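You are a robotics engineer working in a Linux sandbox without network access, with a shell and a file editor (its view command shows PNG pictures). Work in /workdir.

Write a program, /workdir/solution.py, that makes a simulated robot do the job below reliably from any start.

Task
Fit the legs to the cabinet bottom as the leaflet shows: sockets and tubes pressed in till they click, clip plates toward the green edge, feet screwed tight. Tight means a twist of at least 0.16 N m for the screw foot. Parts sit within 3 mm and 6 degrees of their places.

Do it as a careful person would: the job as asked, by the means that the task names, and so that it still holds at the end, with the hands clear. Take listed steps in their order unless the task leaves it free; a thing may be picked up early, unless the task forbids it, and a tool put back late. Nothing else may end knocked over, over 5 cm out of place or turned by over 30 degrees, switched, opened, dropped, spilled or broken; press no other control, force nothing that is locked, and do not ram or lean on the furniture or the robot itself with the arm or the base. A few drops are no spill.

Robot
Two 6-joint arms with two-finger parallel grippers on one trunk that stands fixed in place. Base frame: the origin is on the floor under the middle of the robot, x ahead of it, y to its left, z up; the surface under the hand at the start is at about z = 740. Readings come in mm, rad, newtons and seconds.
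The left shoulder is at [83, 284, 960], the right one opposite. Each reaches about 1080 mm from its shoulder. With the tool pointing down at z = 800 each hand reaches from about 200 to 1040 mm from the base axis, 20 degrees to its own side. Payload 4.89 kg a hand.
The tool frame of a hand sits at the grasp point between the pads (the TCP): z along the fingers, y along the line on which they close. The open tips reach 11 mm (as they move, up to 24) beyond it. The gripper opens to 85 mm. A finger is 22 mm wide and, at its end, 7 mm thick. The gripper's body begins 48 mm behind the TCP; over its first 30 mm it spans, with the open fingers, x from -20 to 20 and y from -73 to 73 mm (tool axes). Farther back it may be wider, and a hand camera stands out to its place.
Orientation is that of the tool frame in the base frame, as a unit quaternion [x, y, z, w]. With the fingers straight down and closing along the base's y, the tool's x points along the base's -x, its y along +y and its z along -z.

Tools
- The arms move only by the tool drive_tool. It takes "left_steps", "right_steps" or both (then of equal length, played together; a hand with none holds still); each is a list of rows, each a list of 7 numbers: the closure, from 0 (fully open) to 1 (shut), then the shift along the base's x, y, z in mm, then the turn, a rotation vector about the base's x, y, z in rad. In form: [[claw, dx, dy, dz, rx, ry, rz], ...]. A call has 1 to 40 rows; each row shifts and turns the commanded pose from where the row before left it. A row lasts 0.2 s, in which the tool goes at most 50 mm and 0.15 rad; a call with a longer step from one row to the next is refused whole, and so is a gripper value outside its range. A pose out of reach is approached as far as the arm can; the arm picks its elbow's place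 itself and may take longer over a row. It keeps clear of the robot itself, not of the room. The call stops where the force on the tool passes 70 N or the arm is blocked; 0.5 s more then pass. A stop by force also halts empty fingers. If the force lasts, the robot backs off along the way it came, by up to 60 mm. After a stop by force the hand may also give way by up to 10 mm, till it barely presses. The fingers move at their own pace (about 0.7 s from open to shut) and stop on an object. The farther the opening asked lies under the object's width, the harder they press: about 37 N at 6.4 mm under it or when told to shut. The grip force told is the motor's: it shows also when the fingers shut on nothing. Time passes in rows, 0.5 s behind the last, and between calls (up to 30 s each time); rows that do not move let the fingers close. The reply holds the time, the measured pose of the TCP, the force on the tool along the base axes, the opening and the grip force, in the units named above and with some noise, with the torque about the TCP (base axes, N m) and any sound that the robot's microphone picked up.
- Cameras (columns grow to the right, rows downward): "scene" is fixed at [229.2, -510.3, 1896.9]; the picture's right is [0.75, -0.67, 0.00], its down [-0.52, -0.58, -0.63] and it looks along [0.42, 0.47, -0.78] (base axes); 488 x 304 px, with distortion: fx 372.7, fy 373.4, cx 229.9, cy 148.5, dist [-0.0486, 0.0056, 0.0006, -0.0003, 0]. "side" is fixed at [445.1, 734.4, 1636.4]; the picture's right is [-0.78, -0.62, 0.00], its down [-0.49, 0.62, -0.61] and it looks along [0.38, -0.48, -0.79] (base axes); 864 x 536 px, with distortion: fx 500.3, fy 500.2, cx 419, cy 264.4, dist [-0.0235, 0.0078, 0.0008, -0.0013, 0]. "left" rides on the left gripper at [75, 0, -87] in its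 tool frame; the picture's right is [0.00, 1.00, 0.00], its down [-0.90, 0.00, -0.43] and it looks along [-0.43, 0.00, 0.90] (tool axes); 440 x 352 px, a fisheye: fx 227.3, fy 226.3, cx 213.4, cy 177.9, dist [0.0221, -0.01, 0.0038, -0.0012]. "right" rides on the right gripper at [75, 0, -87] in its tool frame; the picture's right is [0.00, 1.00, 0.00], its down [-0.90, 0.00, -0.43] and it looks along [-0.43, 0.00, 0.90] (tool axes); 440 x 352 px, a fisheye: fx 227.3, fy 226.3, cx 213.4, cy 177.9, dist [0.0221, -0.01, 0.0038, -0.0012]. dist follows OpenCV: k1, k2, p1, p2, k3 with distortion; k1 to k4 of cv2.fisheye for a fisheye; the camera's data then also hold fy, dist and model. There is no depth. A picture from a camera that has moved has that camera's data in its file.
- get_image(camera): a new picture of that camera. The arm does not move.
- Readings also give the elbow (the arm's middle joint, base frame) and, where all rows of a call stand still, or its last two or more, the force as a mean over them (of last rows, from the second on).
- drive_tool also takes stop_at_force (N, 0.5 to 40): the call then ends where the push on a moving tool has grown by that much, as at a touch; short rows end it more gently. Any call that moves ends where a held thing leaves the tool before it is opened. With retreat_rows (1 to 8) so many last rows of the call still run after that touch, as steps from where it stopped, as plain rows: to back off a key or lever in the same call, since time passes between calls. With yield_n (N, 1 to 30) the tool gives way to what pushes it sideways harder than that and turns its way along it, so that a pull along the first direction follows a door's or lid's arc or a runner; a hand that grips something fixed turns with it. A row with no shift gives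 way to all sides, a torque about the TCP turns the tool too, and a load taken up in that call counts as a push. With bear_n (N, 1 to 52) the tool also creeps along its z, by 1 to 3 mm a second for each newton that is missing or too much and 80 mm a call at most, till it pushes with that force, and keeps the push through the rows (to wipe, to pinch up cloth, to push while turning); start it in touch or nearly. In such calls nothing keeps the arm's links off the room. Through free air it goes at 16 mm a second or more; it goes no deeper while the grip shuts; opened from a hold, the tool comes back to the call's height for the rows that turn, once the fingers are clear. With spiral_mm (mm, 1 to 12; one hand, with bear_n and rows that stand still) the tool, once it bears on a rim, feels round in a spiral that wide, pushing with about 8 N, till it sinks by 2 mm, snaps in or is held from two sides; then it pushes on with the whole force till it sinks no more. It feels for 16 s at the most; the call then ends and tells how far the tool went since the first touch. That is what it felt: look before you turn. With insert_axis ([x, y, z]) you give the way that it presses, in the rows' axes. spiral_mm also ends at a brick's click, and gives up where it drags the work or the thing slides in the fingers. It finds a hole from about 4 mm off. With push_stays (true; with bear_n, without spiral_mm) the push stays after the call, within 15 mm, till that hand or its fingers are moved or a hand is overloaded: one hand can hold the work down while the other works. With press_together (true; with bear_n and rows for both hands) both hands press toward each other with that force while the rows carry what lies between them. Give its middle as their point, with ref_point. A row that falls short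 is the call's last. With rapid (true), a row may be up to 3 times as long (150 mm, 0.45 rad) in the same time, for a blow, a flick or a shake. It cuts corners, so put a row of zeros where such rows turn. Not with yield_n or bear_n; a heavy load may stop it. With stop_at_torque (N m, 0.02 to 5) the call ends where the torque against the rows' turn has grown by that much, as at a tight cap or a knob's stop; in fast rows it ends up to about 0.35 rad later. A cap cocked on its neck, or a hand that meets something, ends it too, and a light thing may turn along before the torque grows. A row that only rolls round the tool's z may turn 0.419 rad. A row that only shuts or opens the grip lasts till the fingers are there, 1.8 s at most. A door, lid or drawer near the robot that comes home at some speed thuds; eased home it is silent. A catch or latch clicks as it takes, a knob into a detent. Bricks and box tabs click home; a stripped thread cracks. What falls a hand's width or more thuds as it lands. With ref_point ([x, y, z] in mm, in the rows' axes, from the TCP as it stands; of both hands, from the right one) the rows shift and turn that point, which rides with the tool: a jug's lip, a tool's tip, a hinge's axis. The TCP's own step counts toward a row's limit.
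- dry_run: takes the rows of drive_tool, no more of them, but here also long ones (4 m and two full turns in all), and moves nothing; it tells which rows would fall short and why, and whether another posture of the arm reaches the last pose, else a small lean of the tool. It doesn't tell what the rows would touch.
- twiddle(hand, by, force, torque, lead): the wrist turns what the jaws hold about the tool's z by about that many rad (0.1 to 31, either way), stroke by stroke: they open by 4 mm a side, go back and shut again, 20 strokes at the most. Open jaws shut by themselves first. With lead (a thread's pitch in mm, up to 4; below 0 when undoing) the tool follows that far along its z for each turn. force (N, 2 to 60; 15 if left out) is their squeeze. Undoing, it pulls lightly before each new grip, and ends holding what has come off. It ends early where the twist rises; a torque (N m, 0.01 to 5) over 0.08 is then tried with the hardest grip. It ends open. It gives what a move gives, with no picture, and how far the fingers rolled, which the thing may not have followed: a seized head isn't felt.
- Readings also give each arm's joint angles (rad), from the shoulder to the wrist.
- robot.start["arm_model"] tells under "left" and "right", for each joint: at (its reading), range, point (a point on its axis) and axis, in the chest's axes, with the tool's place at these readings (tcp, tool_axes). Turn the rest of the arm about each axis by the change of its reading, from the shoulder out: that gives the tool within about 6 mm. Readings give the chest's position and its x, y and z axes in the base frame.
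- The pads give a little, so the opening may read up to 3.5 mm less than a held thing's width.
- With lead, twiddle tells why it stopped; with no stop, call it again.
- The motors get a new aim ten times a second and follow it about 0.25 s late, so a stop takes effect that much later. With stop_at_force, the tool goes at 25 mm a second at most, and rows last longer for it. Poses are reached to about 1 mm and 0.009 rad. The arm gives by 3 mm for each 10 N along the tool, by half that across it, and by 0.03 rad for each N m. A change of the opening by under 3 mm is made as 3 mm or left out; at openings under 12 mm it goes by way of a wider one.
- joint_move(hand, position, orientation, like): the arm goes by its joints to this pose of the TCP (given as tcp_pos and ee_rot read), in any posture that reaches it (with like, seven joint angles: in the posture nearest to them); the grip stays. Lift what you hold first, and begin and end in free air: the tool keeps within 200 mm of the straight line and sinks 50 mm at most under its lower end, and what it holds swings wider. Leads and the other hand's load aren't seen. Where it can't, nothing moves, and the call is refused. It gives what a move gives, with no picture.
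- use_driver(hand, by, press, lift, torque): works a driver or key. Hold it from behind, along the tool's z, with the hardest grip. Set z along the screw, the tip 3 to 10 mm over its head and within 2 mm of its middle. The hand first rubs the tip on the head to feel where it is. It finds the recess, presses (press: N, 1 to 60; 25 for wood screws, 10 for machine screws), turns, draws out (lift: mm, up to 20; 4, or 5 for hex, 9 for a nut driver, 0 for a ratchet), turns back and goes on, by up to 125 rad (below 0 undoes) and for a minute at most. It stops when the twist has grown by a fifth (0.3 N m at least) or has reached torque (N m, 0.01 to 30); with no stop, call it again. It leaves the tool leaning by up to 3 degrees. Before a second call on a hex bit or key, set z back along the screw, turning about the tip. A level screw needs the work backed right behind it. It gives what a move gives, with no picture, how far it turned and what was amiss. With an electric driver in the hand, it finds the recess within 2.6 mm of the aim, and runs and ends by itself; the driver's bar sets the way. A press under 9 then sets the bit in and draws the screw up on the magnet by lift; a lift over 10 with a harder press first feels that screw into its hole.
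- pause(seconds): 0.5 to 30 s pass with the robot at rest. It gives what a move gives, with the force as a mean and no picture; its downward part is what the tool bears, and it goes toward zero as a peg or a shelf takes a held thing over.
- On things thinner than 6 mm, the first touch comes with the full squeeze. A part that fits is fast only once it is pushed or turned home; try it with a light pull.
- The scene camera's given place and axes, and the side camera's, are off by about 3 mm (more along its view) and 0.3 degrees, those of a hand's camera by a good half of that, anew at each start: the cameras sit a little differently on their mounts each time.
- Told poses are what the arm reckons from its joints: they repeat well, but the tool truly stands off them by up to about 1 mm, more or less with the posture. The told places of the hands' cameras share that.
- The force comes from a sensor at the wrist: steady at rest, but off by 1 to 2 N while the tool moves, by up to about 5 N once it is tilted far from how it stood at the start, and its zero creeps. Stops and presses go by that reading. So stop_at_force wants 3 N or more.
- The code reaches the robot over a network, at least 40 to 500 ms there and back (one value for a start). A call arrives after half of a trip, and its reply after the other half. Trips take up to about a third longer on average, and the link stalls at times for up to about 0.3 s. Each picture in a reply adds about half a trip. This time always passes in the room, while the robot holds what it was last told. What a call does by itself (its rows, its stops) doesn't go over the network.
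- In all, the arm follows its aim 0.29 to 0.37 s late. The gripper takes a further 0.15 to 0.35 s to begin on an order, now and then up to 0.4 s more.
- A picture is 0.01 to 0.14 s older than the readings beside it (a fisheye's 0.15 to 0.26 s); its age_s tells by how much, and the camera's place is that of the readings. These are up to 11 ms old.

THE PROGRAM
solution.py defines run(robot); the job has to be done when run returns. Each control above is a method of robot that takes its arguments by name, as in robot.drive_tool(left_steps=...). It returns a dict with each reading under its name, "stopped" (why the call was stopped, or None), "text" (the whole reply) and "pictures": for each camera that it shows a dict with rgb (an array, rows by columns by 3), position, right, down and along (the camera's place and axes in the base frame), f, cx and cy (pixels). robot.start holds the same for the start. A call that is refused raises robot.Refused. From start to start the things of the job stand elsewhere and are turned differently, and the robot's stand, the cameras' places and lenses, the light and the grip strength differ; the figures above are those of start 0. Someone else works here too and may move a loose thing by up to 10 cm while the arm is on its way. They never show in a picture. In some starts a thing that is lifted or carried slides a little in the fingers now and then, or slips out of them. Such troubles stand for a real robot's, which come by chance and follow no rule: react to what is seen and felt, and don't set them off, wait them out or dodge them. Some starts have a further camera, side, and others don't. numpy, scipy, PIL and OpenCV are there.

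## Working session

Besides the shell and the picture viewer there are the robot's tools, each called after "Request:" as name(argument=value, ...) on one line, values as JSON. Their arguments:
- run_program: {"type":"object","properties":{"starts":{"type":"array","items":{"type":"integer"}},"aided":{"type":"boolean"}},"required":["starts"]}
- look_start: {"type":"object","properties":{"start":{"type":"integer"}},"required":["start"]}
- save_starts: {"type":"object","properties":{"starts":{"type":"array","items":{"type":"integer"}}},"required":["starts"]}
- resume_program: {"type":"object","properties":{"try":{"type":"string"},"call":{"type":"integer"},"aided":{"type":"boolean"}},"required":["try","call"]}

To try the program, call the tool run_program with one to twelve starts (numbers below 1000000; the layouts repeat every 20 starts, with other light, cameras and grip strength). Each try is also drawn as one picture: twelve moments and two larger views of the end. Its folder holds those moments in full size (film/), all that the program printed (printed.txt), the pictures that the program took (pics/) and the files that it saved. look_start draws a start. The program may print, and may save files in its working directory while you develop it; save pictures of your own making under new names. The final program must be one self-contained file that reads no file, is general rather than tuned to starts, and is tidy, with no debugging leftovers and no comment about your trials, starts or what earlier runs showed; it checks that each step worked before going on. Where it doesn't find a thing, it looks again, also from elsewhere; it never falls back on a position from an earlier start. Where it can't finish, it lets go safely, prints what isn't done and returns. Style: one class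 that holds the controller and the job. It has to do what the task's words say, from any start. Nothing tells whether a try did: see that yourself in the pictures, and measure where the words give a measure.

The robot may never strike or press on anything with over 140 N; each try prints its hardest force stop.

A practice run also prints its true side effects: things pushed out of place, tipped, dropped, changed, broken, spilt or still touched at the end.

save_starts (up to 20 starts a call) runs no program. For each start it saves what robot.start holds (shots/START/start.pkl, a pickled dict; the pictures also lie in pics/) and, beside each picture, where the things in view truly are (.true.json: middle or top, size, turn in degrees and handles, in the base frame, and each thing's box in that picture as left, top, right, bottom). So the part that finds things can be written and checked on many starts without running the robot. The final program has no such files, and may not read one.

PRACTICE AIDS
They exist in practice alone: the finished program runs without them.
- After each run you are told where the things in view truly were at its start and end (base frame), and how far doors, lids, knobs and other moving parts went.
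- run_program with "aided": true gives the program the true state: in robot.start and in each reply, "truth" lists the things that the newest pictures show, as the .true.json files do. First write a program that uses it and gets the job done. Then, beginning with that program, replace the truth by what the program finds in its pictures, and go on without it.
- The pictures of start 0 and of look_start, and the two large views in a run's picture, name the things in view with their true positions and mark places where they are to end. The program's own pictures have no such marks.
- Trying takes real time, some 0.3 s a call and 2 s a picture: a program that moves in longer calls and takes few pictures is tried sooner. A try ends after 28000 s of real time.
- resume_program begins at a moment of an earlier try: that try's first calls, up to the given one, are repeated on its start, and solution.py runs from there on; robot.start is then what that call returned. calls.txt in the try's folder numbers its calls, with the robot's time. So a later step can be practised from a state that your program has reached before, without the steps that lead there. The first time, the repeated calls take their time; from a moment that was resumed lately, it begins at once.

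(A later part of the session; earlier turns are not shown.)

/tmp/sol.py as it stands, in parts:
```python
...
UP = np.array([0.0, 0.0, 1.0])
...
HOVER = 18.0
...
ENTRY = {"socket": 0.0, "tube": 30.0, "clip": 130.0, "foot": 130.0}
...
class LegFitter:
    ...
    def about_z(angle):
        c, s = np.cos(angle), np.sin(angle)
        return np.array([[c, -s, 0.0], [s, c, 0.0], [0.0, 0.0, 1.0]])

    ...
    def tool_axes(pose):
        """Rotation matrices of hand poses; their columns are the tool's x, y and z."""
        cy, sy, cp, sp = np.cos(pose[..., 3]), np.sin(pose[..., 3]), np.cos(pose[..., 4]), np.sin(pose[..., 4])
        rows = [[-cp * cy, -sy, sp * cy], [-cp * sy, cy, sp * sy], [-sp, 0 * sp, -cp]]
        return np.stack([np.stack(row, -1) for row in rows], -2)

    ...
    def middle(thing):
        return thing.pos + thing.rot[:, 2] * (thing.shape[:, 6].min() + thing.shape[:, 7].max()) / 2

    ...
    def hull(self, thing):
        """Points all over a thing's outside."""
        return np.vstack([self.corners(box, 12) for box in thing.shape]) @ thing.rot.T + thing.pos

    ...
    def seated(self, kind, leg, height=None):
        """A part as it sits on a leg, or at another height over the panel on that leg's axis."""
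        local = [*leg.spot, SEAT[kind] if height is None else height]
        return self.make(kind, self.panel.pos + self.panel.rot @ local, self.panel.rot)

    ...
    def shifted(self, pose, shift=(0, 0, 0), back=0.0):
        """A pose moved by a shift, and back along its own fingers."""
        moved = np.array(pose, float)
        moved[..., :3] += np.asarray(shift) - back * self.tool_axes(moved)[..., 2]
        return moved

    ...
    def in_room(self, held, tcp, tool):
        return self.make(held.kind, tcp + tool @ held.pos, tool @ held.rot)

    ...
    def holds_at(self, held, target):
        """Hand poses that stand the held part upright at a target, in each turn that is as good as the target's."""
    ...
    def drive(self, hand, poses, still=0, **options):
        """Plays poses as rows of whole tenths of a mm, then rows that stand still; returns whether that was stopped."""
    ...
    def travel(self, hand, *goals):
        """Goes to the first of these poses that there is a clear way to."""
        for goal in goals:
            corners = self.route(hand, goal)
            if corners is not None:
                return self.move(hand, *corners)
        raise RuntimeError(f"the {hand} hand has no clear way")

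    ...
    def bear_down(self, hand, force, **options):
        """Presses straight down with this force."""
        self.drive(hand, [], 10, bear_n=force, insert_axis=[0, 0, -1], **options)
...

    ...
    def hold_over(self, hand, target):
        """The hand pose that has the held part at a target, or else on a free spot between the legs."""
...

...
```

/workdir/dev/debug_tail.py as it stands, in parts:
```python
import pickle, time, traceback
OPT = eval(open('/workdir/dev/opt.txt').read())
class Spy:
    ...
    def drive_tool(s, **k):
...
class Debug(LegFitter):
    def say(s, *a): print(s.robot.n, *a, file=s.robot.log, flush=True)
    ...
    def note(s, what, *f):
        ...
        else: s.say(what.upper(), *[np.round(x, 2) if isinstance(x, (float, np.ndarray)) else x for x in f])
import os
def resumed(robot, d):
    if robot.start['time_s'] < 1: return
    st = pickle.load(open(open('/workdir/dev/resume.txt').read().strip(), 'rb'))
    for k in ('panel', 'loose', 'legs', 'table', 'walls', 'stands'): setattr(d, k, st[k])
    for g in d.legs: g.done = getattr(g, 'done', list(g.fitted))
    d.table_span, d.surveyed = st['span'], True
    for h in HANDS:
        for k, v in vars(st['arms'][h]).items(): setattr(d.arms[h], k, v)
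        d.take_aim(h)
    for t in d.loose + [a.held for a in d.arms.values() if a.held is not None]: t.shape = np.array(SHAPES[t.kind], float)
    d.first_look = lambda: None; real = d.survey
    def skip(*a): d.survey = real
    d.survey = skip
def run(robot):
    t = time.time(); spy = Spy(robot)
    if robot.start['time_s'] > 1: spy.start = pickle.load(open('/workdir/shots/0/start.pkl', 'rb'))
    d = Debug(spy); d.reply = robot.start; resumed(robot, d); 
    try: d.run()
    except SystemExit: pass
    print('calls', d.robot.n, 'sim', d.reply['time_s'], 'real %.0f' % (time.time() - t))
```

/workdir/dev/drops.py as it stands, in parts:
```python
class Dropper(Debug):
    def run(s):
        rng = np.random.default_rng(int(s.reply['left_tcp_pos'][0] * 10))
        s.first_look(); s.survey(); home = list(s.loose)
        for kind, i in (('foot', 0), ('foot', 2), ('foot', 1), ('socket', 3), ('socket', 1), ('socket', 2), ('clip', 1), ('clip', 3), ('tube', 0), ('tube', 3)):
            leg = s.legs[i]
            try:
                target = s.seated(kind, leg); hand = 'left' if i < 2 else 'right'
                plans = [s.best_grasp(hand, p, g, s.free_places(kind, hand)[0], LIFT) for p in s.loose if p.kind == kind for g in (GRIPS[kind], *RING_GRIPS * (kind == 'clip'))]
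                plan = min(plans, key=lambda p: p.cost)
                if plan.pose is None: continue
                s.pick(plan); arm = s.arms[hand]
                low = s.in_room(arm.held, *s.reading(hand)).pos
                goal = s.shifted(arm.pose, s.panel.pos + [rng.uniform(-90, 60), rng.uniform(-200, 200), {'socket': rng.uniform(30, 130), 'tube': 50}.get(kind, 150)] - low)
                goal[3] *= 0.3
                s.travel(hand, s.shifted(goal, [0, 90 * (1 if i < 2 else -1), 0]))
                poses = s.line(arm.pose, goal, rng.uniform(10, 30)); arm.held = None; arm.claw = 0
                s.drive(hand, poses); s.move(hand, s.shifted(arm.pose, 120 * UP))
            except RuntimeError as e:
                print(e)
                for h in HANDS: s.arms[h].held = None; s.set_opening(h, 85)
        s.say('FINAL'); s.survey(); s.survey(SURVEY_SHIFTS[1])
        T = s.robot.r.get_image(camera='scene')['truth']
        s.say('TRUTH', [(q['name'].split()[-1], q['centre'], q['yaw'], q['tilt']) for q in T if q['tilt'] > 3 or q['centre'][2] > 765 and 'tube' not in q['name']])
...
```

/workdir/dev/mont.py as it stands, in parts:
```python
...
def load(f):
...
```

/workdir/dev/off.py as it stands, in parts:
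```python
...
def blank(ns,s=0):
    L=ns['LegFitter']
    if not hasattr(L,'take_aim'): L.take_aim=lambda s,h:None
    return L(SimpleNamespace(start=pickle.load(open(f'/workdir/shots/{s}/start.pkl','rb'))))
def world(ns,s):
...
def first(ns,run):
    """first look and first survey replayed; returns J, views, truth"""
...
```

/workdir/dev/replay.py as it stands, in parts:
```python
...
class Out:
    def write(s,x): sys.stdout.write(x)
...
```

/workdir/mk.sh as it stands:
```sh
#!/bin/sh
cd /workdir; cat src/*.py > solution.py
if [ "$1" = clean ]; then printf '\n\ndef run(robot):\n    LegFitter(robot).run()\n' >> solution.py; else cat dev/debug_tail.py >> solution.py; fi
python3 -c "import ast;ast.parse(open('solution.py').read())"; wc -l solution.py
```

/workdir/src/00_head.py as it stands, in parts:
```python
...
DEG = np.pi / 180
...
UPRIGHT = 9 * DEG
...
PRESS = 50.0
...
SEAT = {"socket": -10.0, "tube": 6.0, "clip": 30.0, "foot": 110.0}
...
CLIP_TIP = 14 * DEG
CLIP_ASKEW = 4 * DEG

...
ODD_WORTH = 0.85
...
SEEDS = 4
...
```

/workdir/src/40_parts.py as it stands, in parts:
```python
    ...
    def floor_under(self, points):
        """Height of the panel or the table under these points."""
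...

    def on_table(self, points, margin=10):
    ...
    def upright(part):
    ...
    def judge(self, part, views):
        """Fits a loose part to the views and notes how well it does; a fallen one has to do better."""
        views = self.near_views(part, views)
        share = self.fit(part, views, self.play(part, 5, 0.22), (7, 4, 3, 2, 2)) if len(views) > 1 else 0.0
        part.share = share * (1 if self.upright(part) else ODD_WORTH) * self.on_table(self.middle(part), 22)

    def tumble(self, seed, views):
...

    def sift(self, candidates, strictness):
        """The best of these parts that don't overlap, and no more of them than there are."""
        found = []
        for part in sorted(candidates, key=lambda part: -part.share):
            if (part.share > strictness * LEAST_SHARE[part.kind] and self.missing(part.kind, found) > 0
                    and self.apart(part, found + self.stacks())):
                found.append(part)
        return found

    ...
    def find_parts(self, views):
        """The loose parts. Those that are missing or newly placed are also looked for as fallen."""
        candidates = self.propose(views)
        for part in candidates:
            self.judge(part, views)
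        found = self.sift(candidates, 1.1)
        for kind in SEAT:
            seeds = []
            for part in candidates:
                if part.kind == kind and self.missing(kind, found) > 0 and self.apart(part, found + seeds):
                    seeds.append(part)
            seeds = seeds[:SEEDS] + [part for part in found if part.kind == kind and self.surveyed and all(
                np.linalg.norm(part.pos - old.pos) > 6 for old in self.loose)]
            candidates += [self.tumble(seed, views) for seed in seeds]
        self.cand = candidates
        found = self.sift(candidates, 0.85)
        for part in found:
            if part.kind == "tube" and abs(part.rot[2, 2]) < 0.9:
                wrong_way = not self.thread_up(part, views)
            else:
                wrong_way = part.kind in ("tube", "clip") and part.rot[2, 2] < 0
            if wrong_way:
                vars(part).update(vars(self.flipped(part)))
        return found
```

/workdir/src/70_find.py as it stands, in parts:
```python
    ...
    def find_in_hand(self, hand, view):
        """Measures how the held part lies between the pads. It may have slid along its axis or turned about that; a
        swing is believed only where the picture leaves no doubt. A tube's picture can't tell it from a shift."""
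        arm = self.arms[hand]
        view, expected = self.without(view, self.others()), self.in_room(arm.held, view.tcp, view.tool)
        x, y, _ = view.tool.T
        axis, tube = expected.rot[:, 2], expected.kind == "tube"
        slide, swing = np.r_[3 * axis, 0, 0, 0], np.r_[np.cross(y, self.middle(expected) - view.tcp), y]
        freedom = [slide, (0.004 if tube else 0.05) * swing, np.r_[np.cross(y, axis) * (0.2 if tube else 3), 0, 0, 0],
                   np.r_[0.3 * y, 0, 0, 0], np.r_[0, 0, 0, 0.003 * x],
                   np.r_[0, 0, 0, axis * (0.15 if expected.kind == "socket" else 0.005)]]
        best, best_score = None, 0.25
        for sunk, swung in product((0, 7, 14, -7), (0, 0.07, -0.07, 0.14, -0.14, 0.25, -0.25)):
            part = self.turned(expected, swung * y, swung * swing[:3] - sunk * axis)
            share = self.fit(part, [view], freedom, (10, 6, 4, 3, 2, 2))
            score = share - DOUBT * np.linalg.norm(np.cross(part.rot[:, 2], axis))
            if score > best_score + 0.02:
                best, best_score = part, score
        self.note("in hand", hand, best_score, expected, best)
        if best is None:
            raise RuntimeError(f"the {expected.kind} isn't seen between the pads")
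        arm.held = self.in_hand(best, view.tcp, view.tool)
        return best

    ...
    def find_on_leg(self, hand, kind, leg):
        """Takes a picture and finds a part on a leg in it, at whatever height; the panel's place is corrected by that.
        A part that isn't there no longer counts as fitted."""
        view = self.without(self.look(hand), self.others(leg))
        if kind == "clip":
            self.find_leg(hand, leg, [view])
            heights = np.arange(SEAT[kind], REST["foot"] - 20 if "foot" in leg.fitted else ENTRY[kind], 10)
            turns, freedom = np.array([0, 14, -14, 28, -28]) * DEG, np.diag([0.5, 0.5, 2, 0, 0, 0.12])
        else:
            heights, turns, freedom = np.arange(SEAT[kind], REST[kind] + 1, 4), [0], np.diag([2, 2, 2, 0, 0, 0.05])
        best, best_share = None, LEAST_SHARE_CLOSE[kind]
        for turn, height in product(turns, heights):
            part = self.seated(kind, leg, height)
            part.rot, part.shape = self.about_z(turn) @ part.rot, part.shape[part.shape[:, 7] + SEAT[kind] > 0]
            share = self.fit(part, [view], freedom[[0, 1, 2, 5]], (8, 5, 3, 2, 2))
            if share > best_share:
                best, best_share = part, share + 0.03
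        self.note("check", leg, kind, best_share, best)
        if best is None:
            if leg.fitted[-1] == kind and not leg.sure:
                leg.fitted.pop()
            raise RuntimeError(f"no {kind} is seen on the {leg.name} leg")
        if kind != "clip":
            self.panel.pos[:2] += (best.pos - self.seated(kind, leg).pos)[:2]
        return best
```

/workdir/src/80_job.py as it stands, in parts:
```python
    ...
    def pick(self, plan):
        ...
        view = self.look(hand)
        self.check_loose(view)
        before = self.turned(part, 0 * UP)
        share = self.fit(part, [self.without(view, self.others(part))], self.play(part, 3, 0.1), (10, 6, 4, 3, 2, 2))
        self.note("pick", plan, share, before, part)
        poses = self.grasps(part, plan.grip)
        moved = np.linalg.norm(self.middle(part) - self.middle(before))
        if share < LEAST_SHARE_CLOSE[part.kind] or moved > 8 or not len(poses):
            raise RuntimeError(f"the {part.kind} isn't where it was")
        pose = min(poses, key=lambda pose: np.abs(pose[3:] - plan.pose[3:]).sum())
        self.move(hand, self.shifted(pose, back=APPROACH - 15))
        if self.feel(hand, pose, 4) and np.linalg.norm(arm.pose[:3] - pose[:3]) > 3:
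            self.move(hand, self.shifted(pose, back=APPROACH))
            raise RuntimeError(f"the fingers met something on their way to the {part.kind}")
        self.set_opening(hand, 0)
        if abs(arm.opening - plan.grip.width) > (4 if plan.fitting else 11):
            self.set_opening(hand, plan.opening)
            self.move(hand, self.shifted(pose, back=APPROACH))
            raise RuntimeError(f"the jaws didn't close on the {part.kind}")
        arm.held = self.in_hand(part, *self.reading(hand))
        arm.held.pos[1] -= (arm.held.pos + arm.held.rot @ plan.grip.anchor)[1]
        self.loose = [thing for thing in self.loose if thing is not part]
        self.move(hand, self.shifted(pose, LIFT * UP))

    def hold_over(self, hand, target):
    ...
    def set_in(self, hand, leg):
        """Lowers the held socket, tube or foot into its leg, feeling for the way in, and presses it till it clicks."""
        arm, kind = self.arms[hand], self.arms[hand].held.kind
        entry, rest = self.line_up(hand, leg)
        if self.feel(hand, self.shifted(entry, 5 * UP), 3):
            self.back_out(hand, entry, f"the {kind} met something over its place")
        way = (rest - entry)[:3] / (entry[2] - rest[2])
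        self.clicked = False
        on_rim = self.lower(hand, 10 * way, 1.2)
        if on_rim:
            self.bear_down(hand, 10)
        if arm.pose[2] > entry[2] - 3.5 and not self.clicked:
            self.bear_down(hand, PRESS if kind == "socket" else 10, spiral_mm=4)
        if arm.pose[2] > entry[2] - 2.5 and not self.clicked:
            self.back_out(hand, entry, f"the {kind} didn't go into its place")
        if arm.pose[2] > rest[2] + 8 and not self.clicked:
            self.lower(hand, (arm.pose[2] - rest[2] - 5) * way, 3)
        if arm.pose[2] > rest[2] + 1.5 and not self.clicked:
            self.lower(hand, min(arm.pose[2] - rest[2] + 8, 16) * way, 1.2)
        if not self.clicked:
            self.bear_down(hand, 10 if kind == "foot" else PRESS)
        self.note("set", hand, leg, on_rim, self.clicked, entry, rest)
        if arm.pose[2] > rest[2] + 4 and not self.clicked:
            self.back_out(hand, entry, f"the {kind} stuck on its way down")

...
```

View /tmp/a.png

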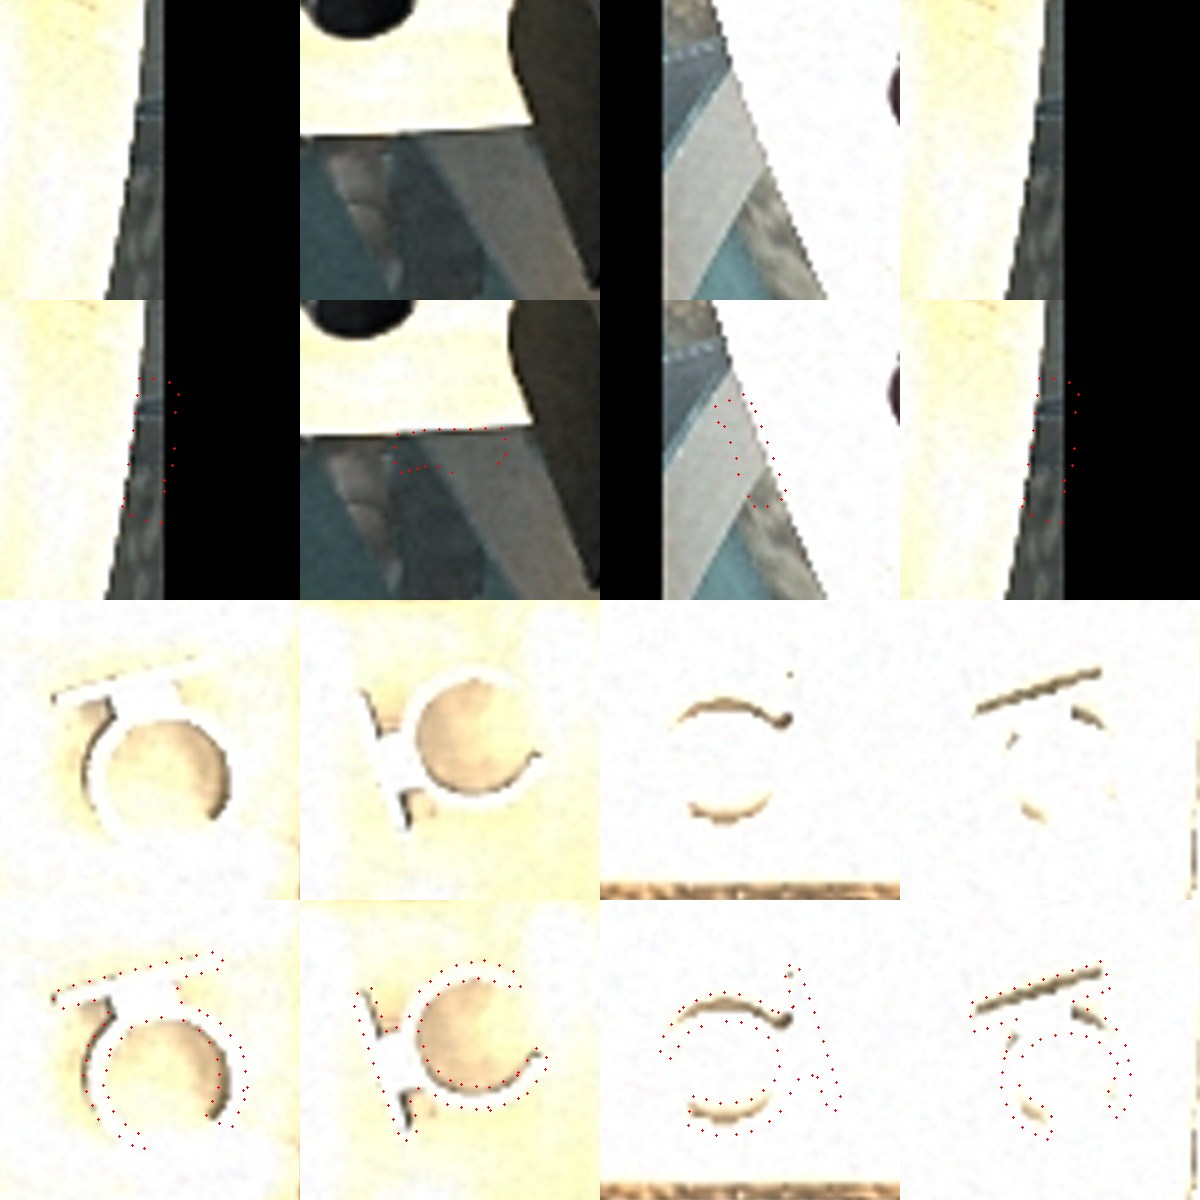

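```bash
cd /workdir; python3 - <<'EOF'
def sub(p,a,b):
    s=open(p).read(); assert s.count(a)==1,(p,a,s.count(a)); open(p,'w').write(s.replace(a,b))
sub('src/40_parts.py','''        """Fits a loose part to the views and notes how well it does; a fallen one has to do better."""''',
'''        """Fits a loose part to the views and notes how well it does; a fallen one has to do better, and none floats."""''')
sub('src/40_parts.py','''        part.share = share * (1 if self.upright(part) else ODD_WORTH) * self.on_table(self.middle(part), 22)
''','''        hull = self.hull(part)
        rests = self.on_table(self.middle(part), 22) and (hull[:, 2] - self.floor_under(hull)).min() < 8
        part.share = share * (1 if self.upright(part) else ODD_WORTH) * rests
''')
sub('src/40_parts.py','''        """The best of these parts that don't overlap, and no more of them than there are."""
        found = []
        for part in sorted(candidates, key=lambda part: -part.share):
''','''        """The best of these parts that don't overlap, and no more of them than there are; known ones go first."""
        found = []
        for part in sorted(candidates, key=lambda part: -part.share - 0.05 * self.known(part)):
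''')
sub('src/40_parts.py','''    def sift(self''','''    def known(self, part):
        """Whether a part lies as one of its kind did before."""
        return any(old.kind == part.kind and np.linalg.norm(self.middle(part) - self.middle(old)) < 5
                   and abs(part.rot[:, 2] @ old.rot[:, 2]) > np.cos(UPRIGHT) for old in self.loose)

    def sift(self''')
sub('src/40_parts.py','''            seeds = seeds[:SEEDS] + [part for part in found if part.kind == kind and self.surveyed and all(
                np.linalg.norm(part.pos - old.pos) > 6 for old in self.loose)]
''','''            seeds = seeds[:SEEDS] + [part for part in found if part.kind == kind and self.surveyed and not self.known(part)]
''')
sub('src/80_job.py','''            raise RuntimeError(f"the {part.kind} isn't where it was")
''','''            self.loose = [thing for thing in self.loose if thing is not part]
            raise RuntimeError(f"the {part.kind} isn't where it was")
''')
sub('src/80_job.py','''        if not self.clicked:
            self.bear_down(hand, 10 if kind == "foot" else PRESS)
        self.note("set", hand, leg, on_rim, self.clicked, entry, rest)
''','''        if arm.pose[2] > rest[2] + 6 and not self.clicked:
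            self.bear_down(hand, 10, spiral_mm=4)
        if arm.pose[2] < rest[2] + 6 and not self.clicked:
            self.bear_down(hand, 10 if kind == "foot" else PRESS)
        self.note("set", hand, leg, on_rim, self.clicked, entry, rest)
''')
sub('src/70_find.py','''        if best is None:
            if leg.fitted[-1] == kind and not leg.sure:
                leg.fitted.pop()
            raise''','''        doubted, leg.sure = not leg.sure, best is not None
        if best is None:
            if doubted and leg.fitted[-1] == kind and kind not in leg.done:
                leg.fitted.pop()
            raise''')
sub('src/70_find.py','''        A part that isn't there no longer counts as fitted.''','''        A part that was in doubt and isn't there no longer counts as fitted.''')
sub('src/00_head.py','CLIP_ASKEW = 4 * DEG','CLIP_ASKEW = 3 * DEG')
sub('src/70_find.py','product((0, 7, 14, -7)','product((0, 7, 14, 21, -7)')
sub('dev/debug_tail.py',"    for g in d.legs: g.done = getattr(g, 'done', list(g.fitted))\n","    d.steps = [(kind, leg) for kind in SEAT for leg in d.legs if kind != 'clip' or leg.spot[0] < 0]\n")
EOF
./mk.sh; cat /tmp/e5.py | head -30; export OMP_NUM_THREADS=1; (python3 /tmp/e5.py 0 > /tmp/o1 2>&1 & python3 /tmp/e5.py 1 > /tmp/o2 2>&1; wait); cut -c1-300 /tmp/o1 /tmp/o2
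```

```text
1662 solution.py
import sys; sys.path.insert(0,'/workdir/dev')
from off import *
ns=build(); ims=[]; w=int(sys.argv[1])
for s in (41,42,43,44,47,48):
    J,V,T=dropped(ns,s,w); J.loose=first(ns,f'020_start{s}')[0].find_parts(first(ns,f'020_start{s}')[1])
    t=time.time(); found=J.find_parts(V); e,m,x=compare(J,found,T)
    print(s,len(T),J.panel.pos.round(),'odd',[(a[0][0],*a[1:]) for a in e if a[3]>3 or a[4]>3],'\n   miss',m,'extra',x,round(time.time()-t,1),flush=True)
    for p in found:
        if p.kind=='tube' and not J.upright(p):
            v=J.near_views(p,V)[0]; top=J.make('tube',p.pos,p.rot); top.shape[0,6]=85; ims.append(crop(J,v,[top],160,260))
cv2.imwrite(f'/tmp/a{w}.png',tile(ims,6))
41 14 [794. 174. 759.] odd [('c', np.float64(1.2), np.float64(0.6), 180, 1), ('s', np.float64(2.2), np.float64(0.59), 105, 104), ('s', np.float64(1.8), np.float64(0.51), 105, 105)] 
   miss [] extra [] 34.6
42 14 [793. 175. 759.] odd [('c', np.float64(2.3), np.float64(0.55), 180, 1), ('t', np.float64(0.4), np.float64(0.61), 90, 91)] 
   miss [] extra [] 29.0
43 14 [793. 174. 759.] odd [('c', np.float64(1.6), np.float64(0.51), 90, 88), ('c', np.float64(1.5), np.float64(0.54), 90, 89), ('t', np.float64(2.1), np.float64(0.56), 90, 89), ('s', np.float64(1.4), np.float64(0.7), 40, 40)] 
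   miss [] extra [] 37.9
44 14 [794. 174. 759.] odd [('c', np.float64(1.5), np.float64(0.68), 90, 89), ('t', np.float64(1.9), np.float64(0.55), 70, 69), ('t', np.float64(1.2), np.float64(0.5), 80, 79), ('f', np.float64(1.7), np.float64(0.5), 75, 74), ('f', np.float64(2.4), np.float64(0.66), 88, 88)] 
   miss [('socket', [664.0, 245.0, 778.0], 180)] extra [] 41.8
47 14 [794. 175. 760.] odd [('t', np.float64(2.0), np.float64(0.67), 90, 92), ('f', np.float64(2.1), np.float64(0.81), 0, 4)] 
   miss [('clip', [638.0, 283.0, 758.0], 157)] extra [('clip', [660.0, 295.0, 770.0], np.float64(0.42), 89)] 41.6
48 14 [793. 175. 761.] odd [('t', np.float64(3.6), np.float64(0.69), 90, 92), ('f', np.float64(1.4), np.float64(0.68), 76, 77), ('s', np.float64(3.4), np.float64(0.66), 0, 4)] 
   miss [] extra [] 13.4
41 14 [794. 174. 759.] odd [('c', np.float64(1.3), np.float64(0.62), 180, 0), ('s', np.float64(2.1), np.float64(0.51), 105, 105), ('s', np.float64(1.9), np.float64(0.5), 105, 105)] 
   miss [] extra [] 34.5
42 14 [793. 175. 759.] odd [('c', np.float64(2.4), np.float64(0.55), 180, 0), ('t', np.float64(1.8), np.float64(0.6), 90, 90), ('f', np.float64(1.5), np.float64(0.83), 0, 5)] 
   miss [] extra [] 29.2
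43 14 [793. 174. 759.] odd [('c', np.float64(1.5), np.float64(0.44), 90, 89), ('c', np.float64(0.9), np.float64(0.52), 90, 89), ('t', np.float64(3.6), np.float64(0.49), 90, 93), ('s', np.float64(2.2), np.float64(0.67), 40, 39)] 
   miss [] extra [] 50.8
44 14 [794. 174. 759.] odd [('c', np.float64(1.6), np.float64(0.71), 90, 89), ('t', np.float64(2.5), np.float64(0.48), 70, 70), ('t', np.float64(1.4), np.float64(0.4), 80, 80), ('f', np.float64(2.1), np.float64(0.54), 75, 76), ('f', np.float64(2.0), np.float64(0.64), 88, 87)] 
   miss [('socket', [664.0, 245.0, 778.0], 180)] extra [] 63.9
47 14 [794. 175. 760.] odd [('c', np.float64(3.5), np.float64(0.41), 157, 22), ('s', np.float64(1.6), np.float64(0.61), 0, 8), ('t', np.float64(1.8), np.float64(0.56), 90, 92)] 
   miss [] extra [] 40.9
48 14 [793. 175. 761.] odd [('t', np.float64(3.0), np.float64(0.66), 90, 91), ('f', np.float64(1.6), np.float64(0.65), 76, 76)] 
   miss [] extra [] 12.6
```

```bash
cd /workdir; python3 - <<'EOF'
import pickle
L={s:pickle.load(open(f'shots/{s}/start.pkl','rb')) for s in range(20)}
K=[[*L[s]['left_tcp_pos'],*L[s]['right_tcp_pos']] for s in range(20)]
import numpy as np
K=np.array(K); D=np.linalg.norm(K[:,None]-K,axis=2)+1e3*np.eye(20); print(D.min())
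np.save('dev/layouts.npy',K)
p='dev/debug_tail.py'; s=open(p).read()
s=s.replace("import os\n",'''    faults = {}; counts = {}
    def fault(s, what, kind):
        s.counts[what, kind] = n = s.counts.get((what, kind), 0) + 1
        return s.faults.get((what, kind, n))
    def line_up(s, hand, leg):
        a = s.arms[hand]; share = s.fault('drop', a.held.kind)
        if share:
            over = s.shifted(s.hold_over(hand, s.seated(a.held.kind, leg)), (ENTRY[a.held.kind] - SEAT[a.held.kind] + HOVER) * UP)
            goal = a.pose + share * (over - a.pose); goal[2] = max(over[2], a.pose[2])
            s.travel(hand, *(s.shifted(goal, r * UP) for r in (0, 30, 60, 100, 140)))
            s.say('FAULT drop', a.held.kind, a.pose[:3].round()); s.robot.drive_tool(**{hand + '_steps': [[0, 0, 0, 0, 0, 0, 0]] * 3}); s.drive(hand, [], 8)
        poses = super().line_up(hand, leg); yaw = s.fault('askew', a.held.kind)
        if yaw:
            s.say('FAULT askew'); t = s.seated('clip', leg); t.rot = s.about_z(yaw * DEG) @ t.rot; out = []
            for p in poses:
                t.pos[2] = s.in_room(a.held, p[:3], s.tool_axes(p)).pos[2]; out.append(min(s.holds_at(a.held, t), key=lambda q: abs(q[3] - p[3])))
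            s.skip = yaw > 0; return out
        return poses
    skip = False
    def set_right(s, leg):
        if s.skip: s.skip = False; return
        super().set_right(leg)
    def set_in(s, hand, leg):
        global PRESS
        PRESS = s.fault('weak', s.arms[hand].held.kind) or 50.0
        if PRESS < 50: s.say('FAULT weak')
        super().set_in(hand, leg)
import os
''')
s=s.replace("    try: d.run()","""    layout = int(np.linalg.norm(np.load('/workdir/dev/layouts.npy') - [*robot.start['left_tcp_pos'], *robot.start['right_tcp_pos']], axis=1).argmin())
    d.faults = OPT.get('faults', {}).get(layout if robot.start['time_s'] < 1 else 'resumed', {}); d.counts = {}
    if d.faults: print('faults', d.faults)
    try: d.run()""")
open(p,'w').write(s)
open('dev/opt.txt','w').write('''{'faults': {
13: {('drop','socket',2): .6, ('drop','socket',4): .3, ('weak','tube',1): 12},
14: {('drop','tube',1): .5, ('drop','tube',5): .7},
15: {('drop','clip',1): .5, ('drop','clip',3): .7},
16: {('drop','foot',1): .5, ('drop','foot',4): .7},
17: {('weak','socket',1): 11, ('weak','socket',3): 11, ('weak','tube',3): 12, ('askew','clip',1): -12, ('askew','clip',2): 10}}}''')
EOF
./mk.sh
```

```text
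36.924788421871796
1692 solution.py
```

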